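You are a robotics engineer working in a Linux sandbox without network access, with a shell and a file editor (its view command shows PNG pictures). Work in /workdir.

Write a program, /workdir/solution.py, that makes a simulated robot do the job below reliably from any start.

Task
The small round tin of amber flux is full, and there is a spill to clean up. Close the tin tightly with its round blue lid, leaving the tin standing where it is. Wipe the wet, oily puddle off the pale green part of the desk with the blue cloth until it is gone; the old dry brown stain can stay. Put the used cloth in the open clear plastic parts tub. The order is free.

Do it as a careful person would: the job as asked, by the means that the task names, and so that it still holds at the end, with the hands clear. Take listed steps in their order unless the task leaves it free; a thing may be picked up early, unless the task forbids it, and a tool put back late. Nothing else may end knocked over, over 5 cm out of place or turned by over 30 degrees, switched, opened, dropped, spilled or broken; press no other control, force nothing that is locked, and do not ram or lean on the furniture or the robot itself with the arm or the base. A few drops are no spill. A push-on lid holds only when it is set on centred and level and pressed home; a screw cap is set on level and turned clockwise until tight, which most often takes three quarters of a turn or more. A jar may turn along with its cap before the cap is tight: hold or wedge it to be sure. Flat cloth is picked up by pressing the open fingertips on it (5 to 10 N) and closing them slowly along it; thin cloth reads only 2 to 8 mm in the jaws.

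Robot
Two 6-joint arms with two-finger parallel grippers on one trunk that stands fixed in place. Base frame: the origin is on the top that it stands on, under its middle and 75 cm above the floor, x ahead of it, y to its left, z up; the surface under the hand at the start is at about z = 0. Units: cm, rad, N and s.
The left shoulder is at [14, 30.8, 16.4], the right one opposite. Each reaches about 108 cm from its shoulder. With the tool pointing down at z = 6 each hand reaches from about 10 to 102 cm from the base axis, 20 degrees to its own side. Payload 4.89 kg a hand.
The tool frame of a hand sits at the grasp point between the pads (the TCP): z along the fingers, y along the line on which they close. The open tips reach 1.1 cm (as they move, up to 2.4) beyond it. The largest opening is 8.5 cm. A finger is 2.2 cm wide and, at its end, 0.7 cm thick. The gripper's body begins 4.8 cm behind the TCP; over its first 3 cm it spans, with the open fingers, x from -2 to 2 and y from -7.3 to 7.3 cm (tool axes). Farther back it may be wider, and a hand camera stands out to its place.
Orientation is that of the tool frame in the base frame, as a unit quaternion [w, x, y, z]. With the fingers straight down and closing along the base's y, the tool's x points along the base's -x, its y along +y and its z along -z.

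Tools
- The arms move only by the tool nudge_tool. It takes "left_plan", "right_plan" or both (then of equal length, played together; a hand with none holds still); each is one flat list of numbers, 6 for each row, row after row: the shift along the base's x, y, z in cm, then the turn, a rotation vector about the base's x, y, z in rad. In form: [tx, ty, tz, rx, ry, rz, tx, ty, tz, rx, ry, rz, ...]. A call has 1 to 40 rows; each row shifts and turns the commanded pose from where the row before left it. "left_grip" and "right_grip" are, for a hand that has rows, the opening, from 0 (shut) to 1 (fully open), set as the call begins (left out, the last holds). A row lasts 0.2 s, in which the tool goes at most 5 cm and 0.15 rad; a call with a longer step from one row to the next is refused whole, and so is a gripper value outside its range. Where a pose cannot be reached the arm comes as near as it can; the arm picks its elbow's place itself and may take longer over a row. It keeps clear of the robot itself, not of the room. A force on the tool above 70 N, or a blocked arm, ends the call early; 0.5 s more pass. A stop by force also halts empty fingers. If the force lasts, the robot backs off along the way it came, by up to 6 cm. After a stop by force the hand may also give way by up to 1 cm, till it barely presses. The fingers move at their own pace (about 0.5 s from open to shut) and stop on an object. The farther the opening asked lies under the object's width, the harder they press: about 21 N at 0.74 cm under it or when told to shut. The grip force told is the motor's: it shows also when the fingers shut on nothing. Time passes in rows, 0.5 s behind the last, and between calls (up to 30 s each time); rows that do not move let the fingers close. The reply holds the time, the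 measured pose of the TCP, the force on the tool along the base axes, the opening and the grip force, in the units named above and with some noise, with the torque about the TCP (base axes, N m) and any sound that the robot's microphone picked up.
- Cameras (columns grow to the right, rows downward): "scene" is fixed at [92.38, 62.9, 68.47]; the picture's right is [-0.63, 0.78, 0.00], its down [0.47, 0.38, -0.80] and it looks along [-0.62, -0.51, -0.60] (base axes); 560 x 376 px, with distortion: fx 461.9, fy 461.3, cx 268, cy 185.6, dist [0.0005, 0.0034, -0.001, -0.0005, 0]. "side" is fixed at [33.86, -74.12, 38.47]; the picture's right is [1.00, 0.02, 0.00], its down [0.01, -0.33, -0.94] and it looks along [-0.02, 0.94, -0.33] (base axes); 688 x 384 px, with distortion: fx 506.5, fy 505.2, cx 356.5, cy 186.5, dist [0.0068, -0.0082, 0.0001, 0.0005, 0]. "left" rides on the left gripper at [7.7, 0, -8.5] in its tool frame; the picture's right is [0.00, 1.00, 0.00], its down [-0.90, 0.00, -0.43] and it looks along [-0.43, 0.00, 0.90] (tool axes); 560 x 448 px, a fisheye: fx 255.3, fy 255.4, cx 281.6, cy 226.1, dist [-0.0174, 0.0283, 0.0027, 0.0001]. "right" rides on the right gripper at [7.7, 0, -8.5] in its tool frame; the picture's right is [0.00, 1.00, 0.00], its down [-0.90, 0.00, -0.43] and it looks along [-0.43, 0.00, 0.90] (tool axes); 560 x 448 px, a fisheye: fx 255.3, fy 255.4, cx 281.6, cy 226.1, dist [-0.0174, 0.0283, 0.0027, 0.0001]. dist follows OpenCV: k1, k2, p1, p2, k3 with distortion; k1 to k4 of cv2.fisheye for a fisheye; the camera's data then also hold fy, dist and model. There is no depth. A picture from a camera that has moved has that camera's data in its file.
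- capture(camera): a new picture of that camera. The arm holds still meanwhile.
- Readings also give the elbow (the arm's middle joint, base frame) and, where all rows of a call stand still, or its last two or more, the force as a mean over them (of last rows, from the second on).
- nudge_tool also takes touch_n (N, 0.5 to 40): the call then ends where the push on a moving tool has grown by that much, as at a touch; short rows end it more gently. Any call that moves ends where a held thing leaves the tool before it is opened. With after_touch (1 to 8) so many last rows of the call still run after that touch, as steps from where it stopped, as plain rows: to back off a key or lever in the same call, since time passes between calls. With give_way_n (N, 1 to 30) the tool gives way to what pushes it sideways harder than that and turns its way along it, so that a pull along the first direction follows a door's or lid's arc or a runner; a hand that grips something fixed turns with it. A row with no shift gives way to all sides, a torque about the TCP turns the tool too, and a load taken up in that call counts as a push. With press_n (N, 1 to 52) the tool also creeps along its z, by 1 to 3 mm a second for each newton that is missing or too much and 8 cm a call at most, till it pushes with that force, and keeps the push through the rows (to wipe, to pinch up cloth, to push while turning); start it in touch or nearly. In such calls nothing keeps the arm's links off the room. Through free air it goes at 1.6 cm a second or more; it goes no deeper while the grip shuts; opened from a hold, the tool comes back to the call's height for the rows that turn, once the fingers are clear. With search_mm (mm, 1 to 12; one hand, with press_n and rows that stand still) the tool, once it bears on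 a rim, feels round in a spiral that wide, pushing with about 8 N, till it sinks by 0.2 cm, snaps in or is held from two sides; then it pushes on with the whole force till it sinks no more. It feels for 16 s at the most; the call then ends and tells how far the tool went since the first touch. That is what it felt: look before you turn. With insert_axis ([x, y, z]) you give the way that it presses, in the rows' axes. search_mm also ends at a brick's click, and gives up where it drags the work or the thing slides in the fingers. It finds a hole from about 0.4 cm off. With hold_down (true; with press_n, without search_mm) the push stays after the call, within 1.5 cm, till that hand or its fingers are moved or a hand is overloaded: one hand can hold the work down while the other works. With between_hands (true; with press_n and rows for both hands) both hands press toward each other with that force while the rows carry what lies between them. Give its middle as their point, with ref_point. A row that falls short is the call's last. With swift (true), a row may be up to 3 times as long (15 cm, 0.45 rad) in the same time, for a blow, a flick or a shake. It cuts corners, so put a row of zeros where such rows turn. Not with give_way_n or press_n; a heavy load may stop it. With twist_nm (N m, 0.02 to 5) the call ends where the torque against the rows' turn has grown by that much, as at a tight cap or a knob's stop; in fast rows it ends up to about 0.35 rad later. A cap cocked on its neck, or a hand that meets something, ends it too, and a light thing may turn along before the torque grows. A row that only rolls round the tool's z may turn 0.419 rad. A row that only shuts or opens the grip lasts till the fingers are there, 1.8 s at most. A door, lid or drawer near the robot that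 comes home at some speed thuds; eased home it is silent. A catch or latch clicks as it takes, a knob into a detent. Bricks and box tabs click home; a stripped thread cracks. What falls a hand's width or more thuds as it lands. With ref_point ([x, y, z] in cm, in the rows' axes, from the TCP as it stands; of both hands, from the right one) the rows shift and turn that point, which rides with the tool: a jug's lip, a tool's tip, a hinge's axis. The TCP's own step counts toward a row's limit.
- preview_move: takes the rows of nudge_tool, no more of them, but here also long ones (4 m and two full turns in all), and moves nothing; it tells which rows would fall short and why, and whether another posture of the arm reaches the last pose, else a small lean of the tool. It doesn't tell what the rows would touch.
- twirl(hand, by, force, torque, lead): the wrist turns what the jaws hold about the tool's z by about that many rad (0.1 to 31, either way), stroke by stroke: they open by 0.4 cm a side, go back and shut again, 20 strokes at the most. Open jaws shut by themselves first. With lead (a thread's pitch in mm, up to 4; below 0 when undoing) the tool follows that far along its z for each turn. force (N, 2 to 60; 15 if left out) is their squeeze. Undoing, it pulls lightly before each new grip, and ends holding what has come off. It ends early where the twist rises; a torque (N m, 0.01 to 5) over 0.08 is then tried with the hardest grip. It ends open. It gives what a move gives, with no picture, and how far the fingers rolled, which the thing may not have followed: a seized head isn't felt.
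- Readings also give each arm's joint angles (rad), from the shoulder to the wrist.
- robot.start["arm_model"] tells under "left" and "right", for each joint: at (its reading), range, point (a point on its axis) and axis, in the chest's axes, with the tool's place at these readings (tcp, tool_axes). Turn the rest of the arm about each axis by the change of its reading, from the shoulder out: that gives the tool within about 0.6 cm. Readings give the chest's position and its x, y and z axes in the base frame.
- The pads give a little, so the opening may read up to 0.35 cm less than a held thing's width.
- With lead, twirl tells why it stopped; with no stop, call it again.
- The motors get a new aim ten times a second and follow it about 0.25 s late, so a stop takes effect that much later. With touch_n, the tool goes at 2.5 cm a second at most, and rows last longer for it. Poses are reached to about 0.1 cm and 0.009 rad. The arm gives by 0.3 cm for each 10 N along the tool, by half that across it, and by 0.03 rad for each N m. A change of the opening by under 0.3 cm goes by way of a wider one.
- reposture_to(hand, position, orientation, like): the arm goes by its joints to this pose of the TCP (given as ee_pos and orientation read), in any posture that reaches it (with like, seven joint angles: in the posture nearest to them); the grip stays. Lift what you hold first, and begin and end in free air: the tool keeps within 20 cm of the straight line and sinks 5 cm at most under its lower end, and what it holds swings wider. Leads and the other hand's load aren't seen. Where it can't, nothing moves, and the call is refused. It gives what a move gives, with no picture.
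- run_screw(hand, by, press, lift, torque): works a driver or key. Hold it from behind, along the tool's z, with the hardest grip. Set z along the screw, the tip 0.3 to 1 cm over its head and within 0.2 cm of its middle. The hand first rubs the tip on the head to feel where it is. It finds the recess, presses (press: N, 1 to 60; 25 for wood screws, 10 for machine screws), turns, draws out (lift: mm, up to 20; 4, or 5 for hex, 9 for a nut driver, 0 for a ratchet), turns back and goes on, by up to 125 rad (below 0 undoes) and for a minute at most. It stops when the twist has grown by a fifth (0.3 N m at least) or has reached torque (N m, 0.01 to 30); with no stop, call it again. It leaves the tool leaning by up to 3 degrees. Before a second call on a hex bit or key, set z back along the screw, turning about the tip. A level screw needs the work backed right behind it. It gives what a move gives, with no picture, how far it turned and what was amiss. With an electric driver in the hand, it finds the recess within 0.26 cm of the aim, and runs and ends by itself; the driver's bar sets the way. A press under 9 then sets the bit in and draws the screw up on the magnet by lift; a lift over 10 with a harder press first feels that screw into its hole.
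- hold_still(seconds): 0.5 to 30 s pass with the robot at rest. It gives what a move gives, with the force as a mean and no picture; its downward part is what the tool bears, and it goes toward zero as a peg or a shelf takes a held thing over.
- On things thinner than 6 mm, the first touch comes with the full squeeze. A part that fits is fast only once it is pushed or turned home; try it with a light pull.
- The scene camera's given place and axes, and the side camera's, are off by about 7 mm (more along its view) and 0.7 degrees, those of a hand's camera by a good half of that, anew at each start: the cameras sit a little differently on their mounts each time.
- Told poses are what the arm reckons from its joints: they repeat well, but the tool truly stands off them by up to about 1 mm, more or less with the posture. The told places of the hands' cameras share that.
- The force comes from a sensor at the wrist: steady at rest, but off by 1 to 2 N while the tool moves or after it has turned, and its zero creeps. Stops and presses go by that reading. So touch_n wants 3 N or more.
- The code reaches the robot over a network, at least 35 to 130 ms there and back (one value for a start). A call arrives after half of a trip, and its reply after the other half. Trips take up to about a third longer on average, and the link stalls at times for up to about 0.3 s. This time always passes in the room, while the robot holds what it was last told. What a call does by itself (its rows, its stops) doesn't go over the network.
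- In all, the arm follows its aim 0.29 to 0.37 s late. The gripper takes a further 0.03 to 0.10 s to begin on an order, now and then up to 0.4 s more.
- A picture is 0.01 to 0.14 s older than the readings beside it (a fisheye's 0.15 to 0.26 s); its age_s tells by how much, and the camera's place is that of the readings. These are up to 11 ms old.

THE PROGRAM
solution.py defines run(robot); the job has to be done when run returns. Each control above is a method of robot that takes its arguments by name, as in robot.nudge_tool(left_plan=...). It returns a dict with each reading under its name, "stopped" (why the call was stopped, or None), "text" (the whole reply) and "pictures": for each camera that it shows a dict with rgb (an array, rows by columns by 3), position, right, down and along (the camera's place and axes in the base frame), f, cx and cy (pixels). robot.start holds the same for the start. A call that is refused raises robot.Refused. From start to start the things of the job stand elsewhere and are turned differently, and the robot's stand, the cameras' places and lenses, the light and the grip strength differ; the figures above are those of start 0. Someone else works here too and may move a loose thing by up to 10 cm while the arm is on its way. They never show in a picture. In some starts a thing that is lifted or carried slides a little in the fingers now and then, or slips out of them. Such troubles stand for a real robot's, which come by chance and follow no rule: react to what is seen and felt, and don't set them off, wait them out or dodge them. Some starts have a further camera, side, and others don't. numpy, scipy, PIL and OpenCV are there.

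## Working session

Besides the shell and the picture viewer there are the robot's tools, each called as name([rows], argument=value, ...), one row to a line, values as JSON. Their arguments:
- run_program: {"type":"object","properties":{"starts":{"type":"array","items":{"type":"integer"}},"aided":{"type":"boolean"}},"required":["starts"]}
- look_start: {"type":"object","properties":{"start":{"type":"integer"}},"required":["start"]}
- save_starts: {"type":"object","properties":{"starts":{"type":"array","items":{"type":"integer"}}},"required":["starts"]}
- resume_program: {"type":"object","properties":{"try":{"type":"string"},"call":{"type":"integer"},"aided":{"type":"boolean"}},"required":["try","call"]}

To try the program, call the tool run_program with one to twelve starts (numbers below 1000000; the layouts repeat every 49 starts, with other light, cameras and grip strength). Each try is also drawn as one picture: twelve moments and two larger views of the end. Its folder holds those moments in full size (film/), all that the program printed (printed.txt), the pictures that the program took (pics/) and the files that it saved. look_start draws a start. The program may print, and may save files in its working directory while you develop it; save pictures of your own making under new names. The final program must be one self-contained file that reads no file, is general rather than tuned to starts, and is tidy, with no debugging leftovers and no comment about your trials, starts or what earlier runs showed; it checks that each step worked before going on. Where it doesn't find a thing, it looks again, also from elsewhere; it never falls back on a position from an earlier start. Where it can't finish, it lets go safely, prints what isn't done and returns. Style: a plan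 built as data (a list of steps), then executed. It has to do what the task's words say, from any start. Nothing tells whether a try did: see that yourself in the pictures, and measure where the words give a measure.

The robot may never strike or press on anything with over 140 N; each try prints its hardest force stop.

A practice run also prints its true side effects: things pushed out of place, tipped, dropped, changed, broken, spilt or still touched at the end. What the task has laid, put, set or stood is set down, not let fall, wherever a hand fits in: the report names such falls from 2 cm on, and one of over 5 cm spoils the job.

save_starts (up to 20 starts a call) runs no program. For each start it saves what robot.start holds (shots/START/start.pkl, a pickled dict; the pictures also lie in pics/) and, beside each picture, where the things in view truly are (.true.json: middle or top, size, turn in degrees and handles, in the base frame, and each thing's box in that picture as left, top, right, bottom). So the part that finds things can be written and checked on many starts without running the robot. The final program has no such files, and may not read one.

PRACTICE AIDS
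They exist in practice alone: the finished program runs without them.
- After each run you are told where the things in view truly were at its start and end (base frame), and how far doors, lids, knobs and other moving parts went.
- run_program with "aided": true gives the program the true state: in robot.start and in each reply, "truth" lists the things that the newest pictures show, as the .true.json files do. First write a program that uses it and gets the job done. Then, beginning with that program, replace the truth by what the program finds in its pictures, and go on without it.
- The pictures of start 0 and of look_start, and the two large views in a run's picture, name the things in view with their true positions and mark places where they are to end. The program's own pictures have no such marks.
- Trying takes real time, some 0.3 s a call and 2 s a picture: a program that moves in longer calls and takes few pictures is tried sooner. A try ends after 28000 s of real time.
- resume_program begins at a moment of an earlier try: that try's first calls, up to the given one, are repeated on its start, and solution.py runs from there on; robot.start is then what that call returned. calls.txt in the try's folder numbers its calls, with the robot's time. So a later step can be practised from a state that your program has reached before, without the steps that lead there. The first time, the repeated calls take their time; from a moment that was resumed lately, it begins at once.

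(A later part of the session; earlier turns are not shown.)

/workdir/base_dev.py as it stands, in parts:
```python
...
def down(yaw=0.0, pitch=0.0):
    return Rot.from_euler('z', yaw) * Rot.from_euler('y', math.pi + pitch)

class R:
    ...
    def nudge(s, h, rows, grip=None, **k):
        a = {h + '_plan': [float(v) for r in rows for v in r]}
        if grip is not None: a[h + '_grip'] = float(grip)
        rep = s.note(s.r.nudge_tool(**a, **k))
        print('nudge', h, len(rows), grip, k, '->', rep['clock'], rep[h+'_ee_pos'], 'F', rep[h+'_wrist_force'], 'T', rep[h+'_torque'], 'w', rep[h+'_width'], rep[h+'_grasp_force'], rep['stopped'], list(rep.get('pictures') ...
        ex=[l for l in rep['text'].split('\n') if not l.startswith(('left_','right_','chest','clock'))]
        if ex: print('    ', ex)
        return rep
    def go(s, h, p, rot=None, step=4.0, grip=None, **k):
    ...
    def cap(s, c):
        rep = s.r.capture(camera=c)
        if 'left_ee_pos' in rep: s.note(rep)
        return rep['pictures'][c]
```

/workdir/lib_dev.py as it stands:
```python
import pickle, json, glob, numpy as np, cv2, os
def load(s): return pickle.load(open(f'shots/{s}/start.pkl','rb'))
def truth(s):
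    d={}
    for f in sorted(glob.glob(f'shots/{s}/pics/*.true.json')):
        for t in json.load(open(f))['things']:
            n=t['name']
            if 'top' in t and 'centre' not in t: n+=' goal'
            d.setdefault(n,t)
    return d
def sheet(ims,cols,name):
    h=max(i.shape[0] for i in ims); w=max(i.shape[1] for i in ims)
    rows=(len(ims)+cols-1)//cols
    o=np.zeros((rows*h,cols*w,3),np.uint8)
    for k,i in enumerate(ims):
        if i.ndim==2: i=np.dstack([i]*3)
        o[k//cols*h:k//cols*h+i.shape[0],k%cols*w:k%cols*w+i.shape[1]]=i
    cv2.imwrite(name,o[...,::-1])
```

View /workdir/runs/003_start18/film.png

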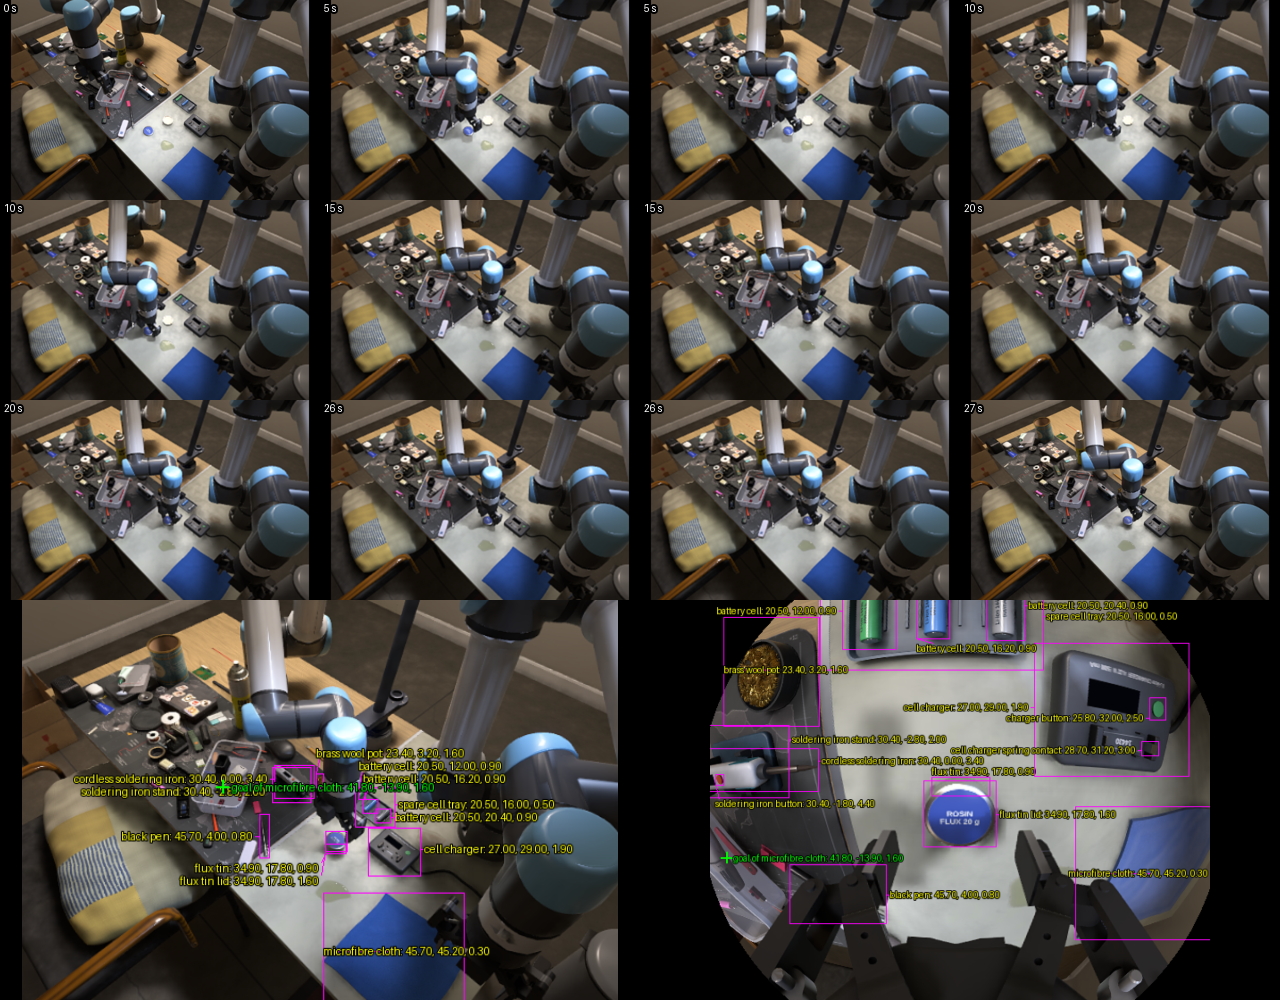

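```bash
cd /workdir; python3 -c "
from lib_dev import *
import sys
fs=[f for f in sorted(glob.glob('runs/003_start18/pics/*right.png'))][1:]
sheet([cv2.imread(f)[...,::-1] for f in fs[:12]],3,'v/a.png')
"
```

```text
(no output)
```

View /workdir/v/a.png

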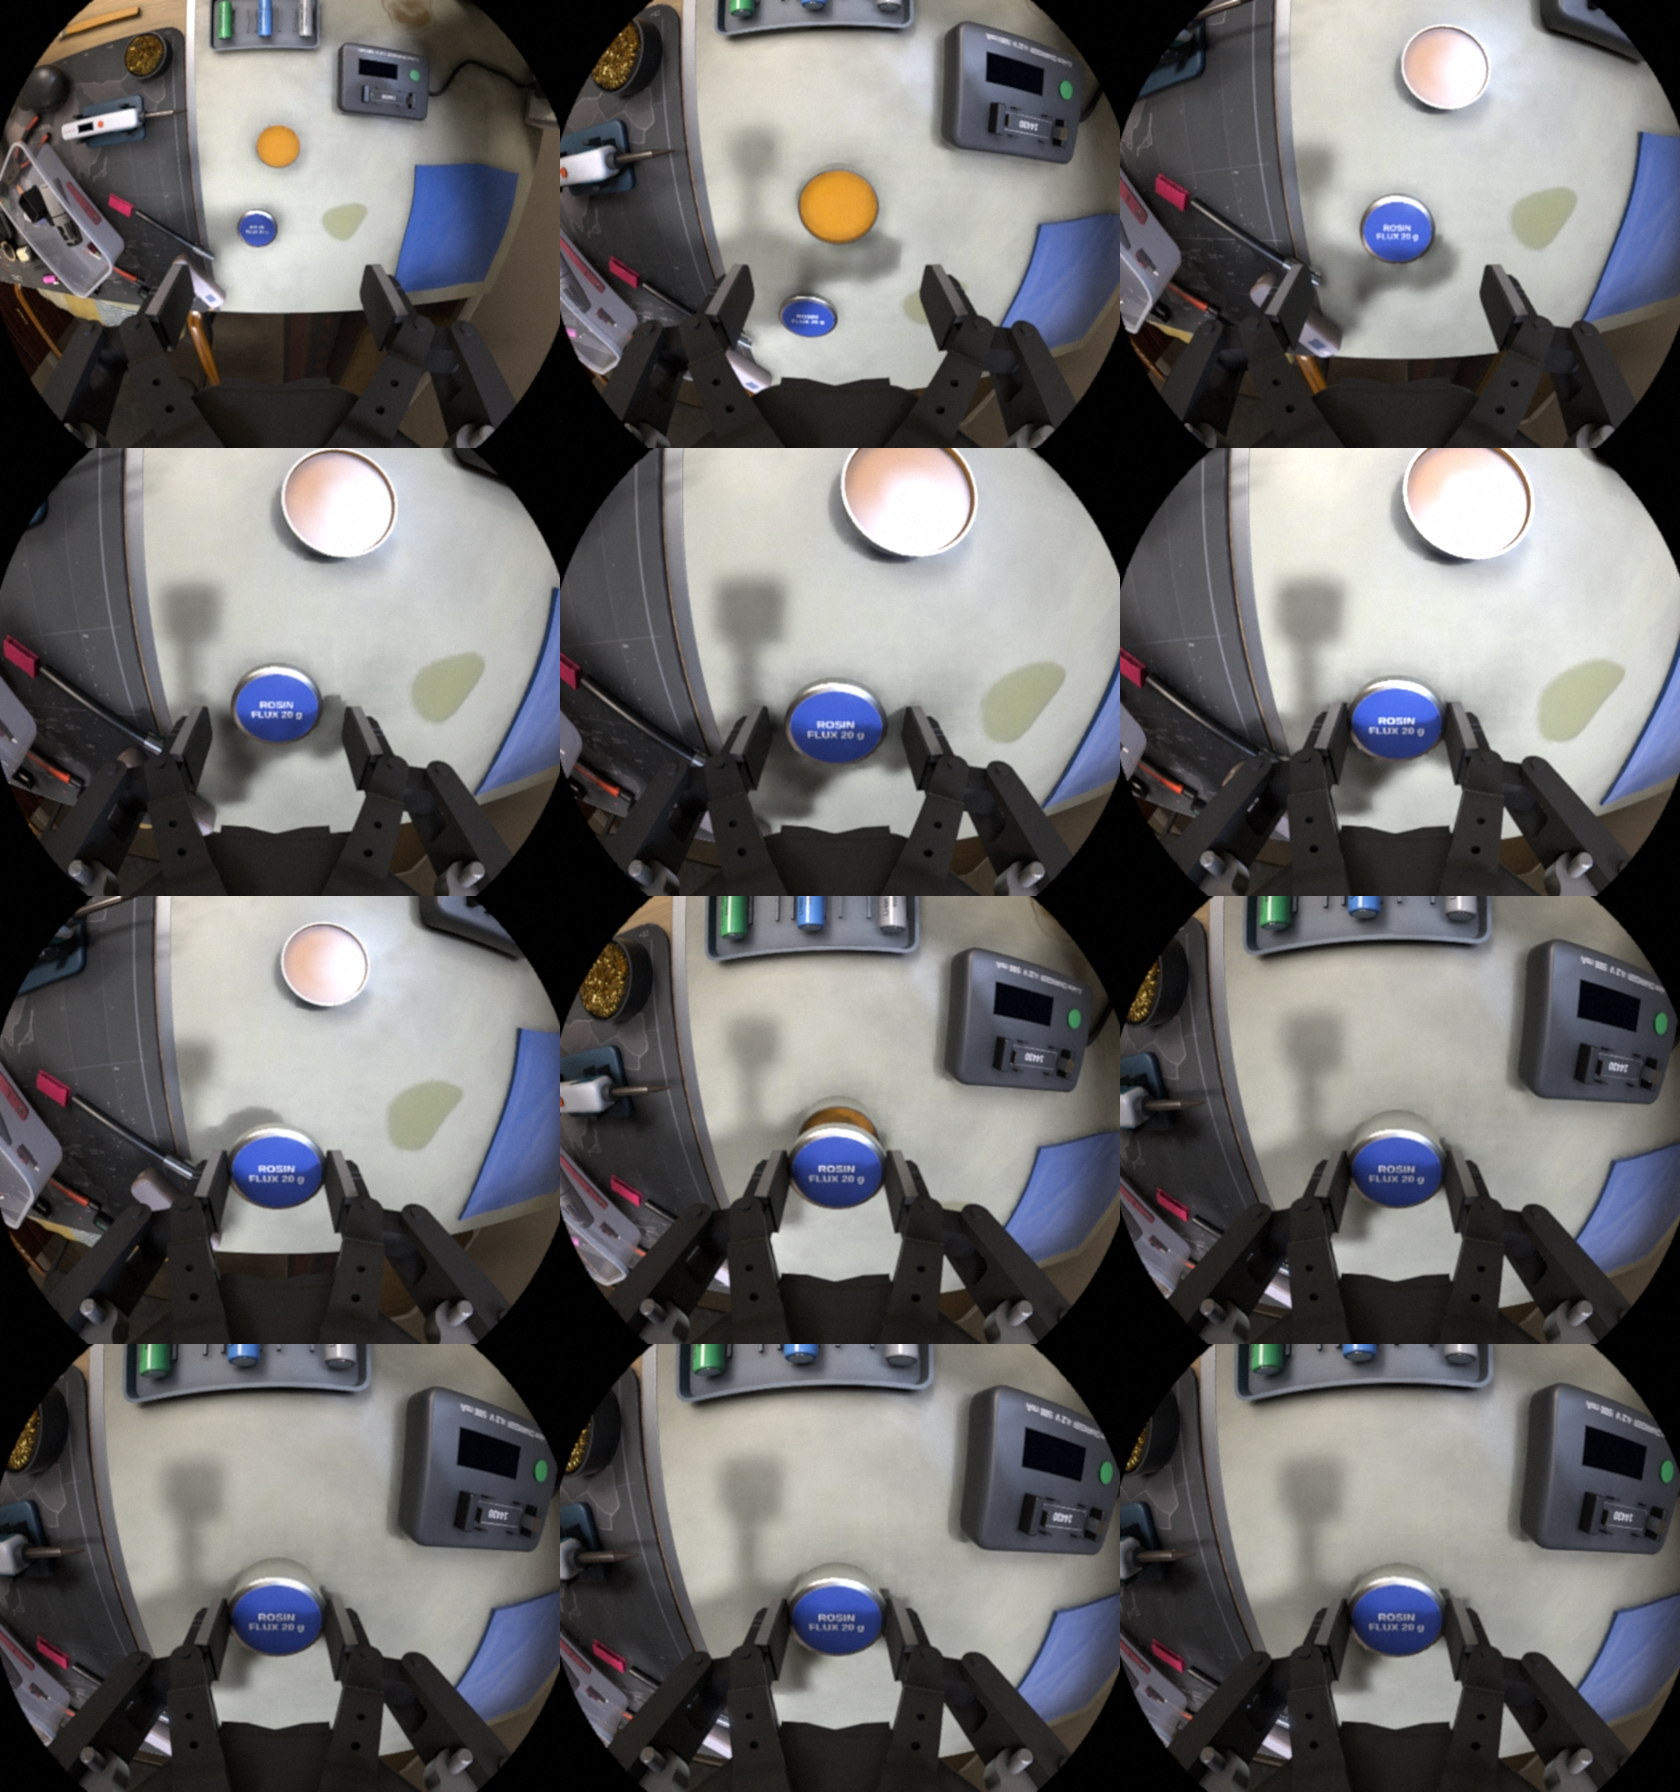

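```bash
cd /workdir; cat > cam_dev.py <<'E'
import numpy as np, cv2, json
def loadpic(f):
    p=json.load(open(f[:-4]+'.json')); p['rgb']=cv2.imread(f)[...,::-1].copy()
    for k in ('position','right','down','along','dist'): p[k]=np.array(p[k],float)
    return p
def project(p, P):
    P=np.asarray(P,float); d=P-p['position']
    x,y,z=d@p['right'],d@p['down'],d@p['along']
    k=p['dist']
    if p['model']=='fisheye':
        r=np.hypot(x,y)+1e-9; t=np.arctan2(r,z); t2=t*t
        s=t*(1+t2*(k[0]+t2*(k[1]+t2*(k[2]+t2*k[3]))))/r
        a,b=x*s,y*s
    else:
        z=np.maximum(z,1e-3);a,b=x/z,y/z; r2=a*a+b*b; s=1+r2*(k[0]+r2*(k[1]+r2*k[4]))
        a,b=a*s+2*k[2]*a*b+k[3]*(r2+2*a*a), b*s+k[2]*(r2+2*b*b)+2*k[3]*a*b
    return np.stack([p['f']*a+p['cx'],p['fy']*b+p['cy']],-1)
def top(p,x0,x1,y0,y1,z=0,res=0.1):
    X,Y=np.meshgrid(np.arange(x0,x1,res),np.arange(y0,y1,res),indexing='ij')
    uv=project(p,np.dstack([X,Y,X*0+z])).astype(np.float32)
    return cv2.remap(p['rgb'],uv[...,0],uv[...,1],cv2.INTER_LINEAR)
E
python3 -c "
from cam_dev import *
p=loadpic('runs/003_start18/pics/002_right.png')
t=top(p,10,65,-25,60,0,0.1)
for x in range(10,65,5): cv2.line(t,(0,(x-10)*10),(8,(x-10)*10),(255,0,0)); cv2.putText(t,str(x),(8,(x-10)*10+4),0,.35,(255,0,0))
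for y in range(-25,60,5): cv2.line(t,((y+25)*10,0),((y+25)*10,8),(255,0,0));cv2.putText(t,str(y),((y+25)*10-5,18),0,.35,(255,0,0))
cv2.imwrite('v/a.png',t[...,::-1])
"
cat base_dev.py > solution.py; cat >> solution.py <<'E'

def run(robot):
    r = R(robot)
    c = np.array(r.truth['microfibre cloth']['centre']); tub=np.array(r.truth['clear parts tub']['centre'])
    pud = c + [-1.0, -20.0, -0.3]
    r.go('right', [45, -50, 35], down())
    h='left'
    def see():
        r.cap(h); r.cap('scene'); r.cap('side'); print(r.truth['microfibre cloth'])
    r.go(h, [c[0], c[1], 4], down(), grip=0.8)
    r.go(h, [c[0], c[1], 0], down(), step=0.4, touch_n=3)
    r.nudge(h, [[0]*6]*5, press_n=7); r.cap(h)
    for g in (0.6,0.4,0.2,0.0):
        r.nudge(h, [[0]*6]*3, press_n=7, grip=g)
    see()
    r.nudge(h, [[0,0,2,0,0,0]]*9); see()
    r.go(h, [pud[0], pud[1], 20], down()); see()
    r.go(h, [pud[0], pud[1], 5], down(), step=2); see()
    r.go(h, [pud[0], pud[1], 0], down(), step=0.4, touch_n=3); see()
    rows=[]; last=np.zeros(2)
    for i in range(1,40):
        a=i*2*np.pi/13; rad=min(2.5,i*0.3); p=rad*np.array([np.cos(a),np.sin(a)]); rows.append([*(p-last),0,0,0,0]); last=p
    r.nudge(h, rows, press_n=6); see()
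    r.nudge(h, [[0,0,2,0,0,0]]*10); see()
    r.go(h, [tub[0], tub[1], 25], down()); see()
    r.go(h, [tub[0], tub[1], 9], down(), step=1); see()
    r.nudge(h, [[0]*6]*4, grip=0.5); see()
    r.nudge(h, [[0,0,2,0,0,0]]*8); see()
E
```

```text
(no output)
```

View /workdir/v/a.png

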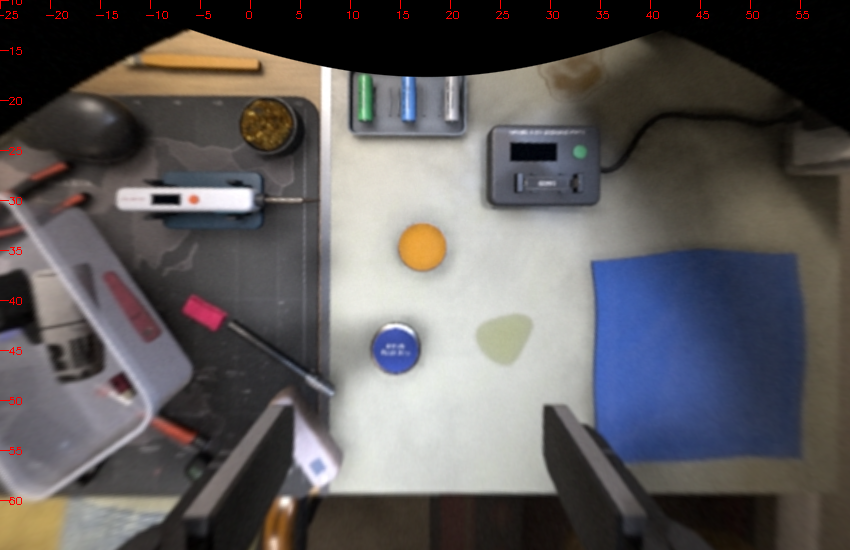

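```bash
cd /workdir; sed -i 's/\[-1.0, -20.0, -0.3\]/[-1.9, -19.8, -0.3]/' solution.py
```

```text
(no output)
```

run_program(starts=[4], aided=true)

```text
start 4: the program ran to its end; ended at 56 s after 52 calls; force stops 0; side effects: none; picture: runs/004_start4/film.png
truly, at the start (base frame, cm): flux tin middle [19.9, 27.2, 0.9], turned 77.0 degrees; microfibre cloth middle [50.7, 45.2, 0.3], its own corners [[61.8, 35.2, 0.3], [61.0, 55.6, 0.3], [40.4, 54.8, 0.3], [41.2, 34.4, 0.4]], 100% lying open; clear parts tub top [46.8, -13.9, 1.6], turned 125.0 degrees; soldering iron button middle [35.4, -1.8, 4.4], slid to -0.0 (shut 0.0, open 0.1); black pen middle [50.7, 4.0, 0.8], turned 55.0 degrees; cordless soldering iron middle [35.4, 0.0, 3.4], turned 90.0 degrees; pink plastic hook middle [46.4, -3.8, 0.7], turned -120.0 degrees; white power bank middle [57.9, 6.5, 1.3], turned 34.0 degrees; flux tin lid middle [50.0, 15.0, 0.3], turned 90.0 degrees; pink pull tab middle [45.3, -9.8, 1.8], turned -144.0 degrees; soldering iron stand middle [35.4, -2.8, 2.0], turned 90.0 degrees; spare slide switch middle [52.8, -10.2, 2.0], turned 33.0 degrees; clear parts tub middle [46.9, -13.8, 4.1], turned 125.0 degrees; precision screwdriver middle [55.8, -9.4, 0.9], turned 61.0 degrees; patterned trimmer body middle [46.6, -14.1, 2.7], turned -169.0 degrees; black plastic cap middle [61.7, -3.7, 0.9], turned 45.0 degrees
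truly, at the end (base frame, cm): flux tin middle [19.9, 27.2, 0.9], turned 77.0 degrees; microfibre cloth middle [47.2, -14.2, 5.7], its own corners [[53.1, -21.1, 6.9], [50.3, -12.8, 4.6], [42.6, -10.2, 5.0], [41.7, -17.5, 1.9]], 39% lying open; clear parts tub top [46.8, -13.9, 1.6], turned 125.0 degrees; clear parts tub middle [46.8, -13.8, 4.1], turned 125.0 degrees; patterned trimmer body middle [46.6, -14.1, 2.7], turned -169.0 degrees; black trimmer stand middle [45.5, -19.4, 3.1], turned 125.0 degrees; pink pull tab middle [45.3, -9.8, 1.8], turned -144.0 degrees; spare slide switch middle [52.8, -10.2, 2.0], turned 33.0 degrees; wire nippers handle middle [46.4, -19.1, 0.8], turned to 0.0 degrees (shut -10.0, open 0.0); wire nippers middle [43.9, -19.0, 0.9], turned 116.0 degrees; contact cleaner nozzle middle [28.4, -31.6, 21.4], slid to -0.0 (shut 0.0, open 0.3); wooden pry stick middle [43.9, -24.9, 1.2], turned 54.0 degrees; pink plastic hook middle [46.4, -3.8, 0.7], turned -120.0 degrees; precision screwdriver middle [55.8, -9.4, 0.9], turned 61.0 degrees; soldering iron button middle [35.4, -1.8, 4.4], slid to -0.0 (shut 0.0, open 0.1); combination pliers middle [37.9, -22.4, 0.9], turned -61.0 degrees
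truly, parts that move: soldering iron button slides from 0 (shut) to 1 (open) mm: -0 at the start, -0 to -0 on the way, -0 at the end; contact cleaner nozzle slides from 0 (shut) to 3 (open) mm: -0 at the start, -0 to -0 on the way, -0 at the end; left case latch turns from 0 (shut) to 80 (open) degrees: -0 at the start, -0 to -0 on the way, -0 at the end; right case latch turns from 0 (shut) to 80 (open) degrees: -0 at the start, -0 to -0 on the way, -0 at the end; bit case lid turns from 0 (shut) to 115 (open) degrees: -0 at the start, -0 to -0 on the way, -0 at the end; vise jaw slides from -9 (shut) to 22 (open) mm: -0 at the start, -0 to -0 on the way, -0 at the end; vise wing screw turns from 5160 (shut) to -2160 (open) degrees: -0 at the start, -0 to -0 on the way, -0 at the end; purple tweezers leg turns from 0 (shut) to 9 (open) degrees: -0 at the start, -0 to -0 on the way, -0 at the end
3], [59.5, 33.7, 0.3]], 'top_z': 3.6, 'own_corners': [[58.9, 17.9, 0.3], [59.5, 33.7, 0.3], [40.0, 27.9, 0.4], [46.5, 20.0, 0.3]], 'lies_open': 0.57}
nudge left 10 None {} -> 43.6 [51.27, 25.43, 23.52] F [0.0, 0.1, -0.9] T [0.0, 0.0, 0.01] w 0.68 17.9 None []
     ["left joints allow a turn about the tool's z of: [2.967, -2.967]"]
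{'name': 'microfibre cloth', 'centre': [51.3, 25.1, 17.4], 'corners': [[42.8, 28.6, 17.3], [45.7, 19.9, 15.8], [60.4, 22.8, 18.5], [53.5, 30.0, 13.9]], 'top_z': 23.0, 'own_corners': [[59.1, 22.3, 12.5], [53.5, 26.2, 10.8], [45.2, 29.3, 12.0], [46.9, 20.6, 12.1]], 'lies_open': 0.27}
nudge left 10 None {} -> 46.8 [46.88, -13.79, 24.94] F [-0.5, -0.5, -1.6] T [0.06, -0.07, 0.03] w 0.68 18.3 None []
     ["left joints allow a turn about the tool's z of: [3.665, -2.269]"]
{'name': 'microfibre cloth', 'centre': [47.0, -14.1, 18.9], 'corners': [[38.3, -11.0, 18.6], [40.7, -19.1, 18.0], [56.1, -16.5, 20.2], [49.1, -8.9, 15.5]], 'top_z': 24.4, 'own_corners': [[55.3, -16.6, 14.1], [49.4, -12.6, 12.3], [40.8, -10.2, 13.3], [42.2, -18.4, 13.5]], 'lies_open': 0.26}
nudge left 16 None {} -> 51.1 [46.88, -13.82, 9.02] F [-0.2, 0.6, -0.2] T [-0.08, -0.03, 0.04] w 0.68 18.1 None []
     ["left joints allow a turn about the tool's z of: [3.665, -2.269]"]
{'name': 'microfibre cloth', 'centre': [47.1, -14.0, 5.6], 'corners': [[37.5, -13.8, 6.5], [53.1, -21.1, 7.3], [55.5, -10.8, 4.4], [37.8, -12.2, 7.6]], 'top_z': 8.6, 'own_corners': [[53.1, -21.1, 7.3], [50.3, -12.5, 4.9], [42.8, -10.1, 4.8], [41.7, -17.6, 1.9]], 'lies_open': 0.38}
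nudge left 4 0.5 {} -> 53.3 [46.88, -13.82, 9.0] F [-0.1, 0.2, -0.3] T [-0.04, -0.02, 0.01] w 4.28 0.1 None []
     ["left joints allow a turn about the tool's z of: [3.665, -2.269]"]
{'name': 'microfibre cloth', 'centre': [47.2, -14.2, 5.7], 'corners': [[37.4, -14.1, 6.3], [53.1, -21.1, 6.9], [55.6, -10.7, 4.3], [37.5, -12.6, 7.5]], 'top_z': 9.3, 'own_corners': [[53.1, -21.1, 6.9], [50.3, -12.8, 4.7], [42.6, -10.2, 5.0], [41.7, -17.5, 1.9]], 'lies_open': 0.39}
nudge left 8 None {} -> 56.0 [46.85, -13.79, 24.95] F [0.0, -0.4, -0.8] T [0.06, -0.01, 0.01] w 4.28 0.0 None []
     ["left joints allow a turn about the tool's z of: [3.665, -2.269]"]
{'name': 'microfibre cloth', 'centre': [47.2, -14.2, 5.7], 'corners': [[37.4, -14.1, 6.3], [53.1, -21.1, 6.9], [55.6, -10.6, 4.3], [37.5, -12.6, 7.5]], 'top_z': 9.2, 'own_corners': [[53.1, -21.1, 6.9], [50.3, -12.8, 4.6], [42.6, -10.2, 5.0], [41.7, -17.5, 1.9]], 'lies_open': 0.39}
```

```bash
cd /workdir; cut -c1-330 runs/004_start4/printed.txt | grep -v "joints allow" | head -34;  python3 -c "
from lib_dev import *
import sys
fs=[f for f in sorted(glob.glob('runs/004_start4/pics/*scene.png'))][1:]
sheet([cv2.imread(f)[...,::-1] for f in fs[:12]],3,'v/a.png')
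fs=[f for f in sorted(glob.glob('runs/004_start4/pics/*left.png'))][1:]
sheet([cv2.imread(f)[...,::-1] for f in fs[:12]],4,'v/b.png')
"
```

```text
nudge right 14 None {} -> 3.7 [45.05, -49.99, 35.05] F [0.2, -0.5, 0.5] T [0.1, 0.03, 0.02] w 8.53 0.1 None []
nudge left 7 0.8 {} -> 5.9 [50.66, 45.21, 4.03] F [-0.1, 0.1, -0.4] T [-0.01, -0.02, 0.02] w 6.84 0.1 None []
nudge left 11 None {'touch_n': 3} -> 8.1 [50.64, 45.27, 2.1] F [-0.4, 0.2, 1.2] T [-0.04, -0.03, -0.01] w 6.84 0.3 stopped in row 8 (left hand): the force on the tool changed by as much as was asked; the commanded pose now lies on the row's line, as far along as the tool got []
nudge left 5 None {'press_n': 7} -> 9.8 [50.63, 45.22, 1.99] F [-0.8, 0.3, 5.9] T [-0.09, 0.08, -0.01] w 6.88 1.0 None []
nudge left 3 0.6 {'press_n': 7} -> 11.8 [50.79, 45.25, 2.42] F [-0.7, 1.3, 7.4] T [0.07, -0.04, -0.01] w 4.96 2.2 None []
nudge left 3 0.4 {'press_n': 7} -> 13.6 [50.78, 45.23, 2.63] F [0.1, -0.7, 8.9] T [-0.01, -0.04, 0.0] w 3.35 1.7 None []
nudge left 3 0.2 {'press_n': 7} -> 15.4 [50.81, 45.26, 2.75] F [-0.2, 0.0, 6.6] T [-0.06, -0.07, -0.01] w 1.64 1.8 None []
nudge left 3 0.0 {'press_n': 7} -> 21.6 [50.81, 45.28, 2.76] F [-0.1, -0.6, 6.7] T [0.04, -0.09, 0.01] w 0.72 18.8 None []
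{'name': 'microfibre cloth', 'centre': [50.9, 45.2, 0.7], 'corners': [[42.9, 54.5, 0.3], [42.9, 35.7, 0.4], [59.9, 35.7, 0.5], [58.9, 54.9, 0.3]], 'top_z': 3.2, 'own_corners': [[59.9, 35.7, 0.5], [58.9, 54.9, 0.3], [42.9, 54.5, 0.3], [42.9, 35.7, 0.4]], 'lies_open': 0.78}
nudge left 9 None {} -> 24.6 [50.64, 45.21, 20.42] F [0.3, -0.1, -1.1] T [0.04, 0.06, 0.01] w 0.68 18.8 None []
{'name': 'microfibre cloth', 'centre': [50.8, 44.8, 14.4], 'corners': [[42.3, 46.7, 12.3], [45.1, 39.4, 14.5], [60.1, 43.5, 15.6], [59.7, 45.9, 16.0]], 'top_z': 19.9, 'own_corners': [[59.3, 42.7, 9.5], [54.3, 45.9, 7.1], [43.8, 47.7, 8.6], [46.9, 40.4, 8.6]], 'lies_open': 0.24}
nudge left 5 None {} -> 26.7 [48.85, 25.4, 19.96] F [-0.2, 0.5, -0.4] T [-0.06, 0.0, 0.0] w 0.68 19.1 None []
{'name': 'microfibre cloth', 'centre': [49.1, 25.1, 13.9], 'corners': [[40.9, 27.1, 11.6], [43.2, 19.7, 13.9], [58.2, 22.9, 15.3], [58.1, 25.3, 15.8]], 'top_z': 19.4, 'own_corners': [[57.5, 21.9, 9.3], [53.0, 27.0, 6.8], [42.5, 28.3, 8.1], [45.0, 20.8, 8.1]], 'lies_open': 0.26}
nudge left 8 None {} -> 29.5 [48.79, 25.4, 5.02] F [-0.2, -0.7, 0.2] T [0.13, -0.02, 0.01] w 0.68 18.1 None []
{'name': 'microfibre cloth', 'centre': [49.7, 25.1, 1.6], 'corners': [[41.8, 28.5, 0.5], [42.1, 20.9, 0.7], [57.2, 18.9, 0.3], [58.3, 26.9, 1.4]], 'top_z': 4.5, 'own_corners': [[57.2, 18.9, 0.3], [51.8, 26.5, 0.2], [41.8, 28.5, 0.5], [44.4, 20.0, 0.4]], 'lies_open': 0.41}
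nudge left 13 None {'touch_n': 3} -> 31.5 [48.8, 25.37, 4.09] F [-0.3, -0.8, 1.5] T [0.08, -0.02, 0.03] w 0.72 18.6 stopped in row 5 (left hand): the force on the tool changed by as much as was asked; the commanded pose now lies on the row's line, as far along as the tool got []
{'name': 'microfibre cloth', 'centre': [49.8, 25.2, 1.4], 'corners': [[41.8, 28.6, 0.5], [42.1, 21.0, 0.8], [57.0, 18.9, 0.3], [58.4, 27.0, 1.4]], 'top_z': 3.8, 'own_corners': [[57.0, 18.9, 0.3], [51.8, 26.5, 0.2], [41.8, 28.6, 0.5], [44.4, 20.1, 0.4]], 'lies_open': 0.41}
nudge left 39 None {'press_n': 6} -> 40.5 [51.28, 25.31, 3.7] F [-1.2, -3.1, 5.5] T [0.08, 0.03, 0.03] w 0.68 18.7 None []
{'name': 'microfibre cloth', 'centre': [51.9, 25.2, 1.0], 'corners': [[40.0, 27.9, 0.4], [44.1, 20.8, 0.5], [58.9, 17.9, 0.3], [59.5, 33.7, 0.3]], 'top_z': 3.6, 'own_corners': [[58.9, 17.9, 0.3], [59.5, 33.7, 0.3], [40.0, 27.9, 0.4], [46.5, 20.0, 0.3]], 'lies_open': 0.57}
nudge left 10 None {} -> 43.6 [51.27, 25.43, 23.52] F [0.0, 0.1, -0.9] T [0.0, 0.0, 0.01] w 0.68 17.9 None []
{'name': 'microfibre cloth', 'centre': [51.3, 25.1, 17.4], 'corners': [[42.8, 28.6, 17.3], [45.7, 19.9, 15.8], [60.4, 22.8, 18.5], [53.5, 30.0, 13.9]], 'top_z': 23.0, 'own_corners': [[59.1, 22.3, 12.5], [53.5, 26.2, 10.8], [45.2, 29.3, 12.0], [46.9, 20.6, 12.1]], 'lies_open': 0.27}
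nudge left 10 None {} -> 46.8 [46.88, -13.79, 24.94] F [-0.5, -0.5, -1.6] T [0.06, -0.07, 0.03] w 0.68 18.3 None []
{'name': 'microfibre cloth', 'centre': [47.0, -14.1, 18.9], 'corners': [[38.3, -11.0, 18.6], [40.7, -19.1, 18.0], [56.1, -16.5, 20.2], [49.1, -8.9, 15.5]], 'top_z': 24.4, 'own_corners': [[55.3, -16.6, 14.1], [49.4, -12.6, 12.3], [40.8, -10.2, 13.3], [42.2, -18.4, 13.5]], 'lies_open': 0.26}
nudge left 16 None {} -> 51.1 [46.88, -13.82, 9.02] F [-0.2, 0.6, -0.2] T [-0.08, -0.03, 0.04] w 0.68 18.1 None []
{'name': 'microfibre cloth', 'centre': [47.1, -14.0, 5.6], 'corners': [[37.5, -13.8, 6.5], [53.1, -21.1, 7.3], [55.5, -10.8, 4.4], [37.8, -12.2, 7.6]], 'top_z': 8.6, 'own_corners': [[53.1, -21.1, 7.3], [50.3, -12.5, 4.9], [42.8, -10.1, 4.8], [41.7, -17.6, 1.9]], 'lies_open': 0.38}
nudge left 4 0.5 {} -> 53.3 [46.88, -13.82, 9.0] F [-0.1, 0.2, -0.3] T [-0.04, -0.02, 0.01] w 4.28 0.1 None []
{'name': 'microfibre cloth', 'centre': [47.2, -14.2, 5.7], 'corners': [[37.4, -14.1, 6.3], [53.1, -21.1, 6.9], [55.6, -10.7, 4.3], [37.5, -12.6, 7.5]], 'top_z': 9.3, 'own_corners': [[53.1, -21.1, 6.9], [50.3, -12.8, 4.7], [42.6, -10.2, 5.0], [41.7, -17.5, 1.9]], 'lies_open': 0.39}
nudge left 8 None {} -> 56.0 [46.85, -13.79, 24.95] F [0.0, -0.4, -0.8] T [0.06, -0.01, 0.01] w 4.28 0.0 None []
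{'name': 'microfibre cloth', 'centre': [47.2, -14.2, 5.7], 'corners': [[37.4, -14.1, 6.3], [53.1, -21.1, 6.9], [55.6, -10.6, 4.3], [37.5, -12.6, 7.5]], 'top_z': 9.2, 'own_corners': [[53.1, -21.1, 6.9], [50.3, -12.8, 4.6], [42.6, -10.2, 5.0], [41.7, -17.5, 1.9]], 'lies_open': 0.39}
```

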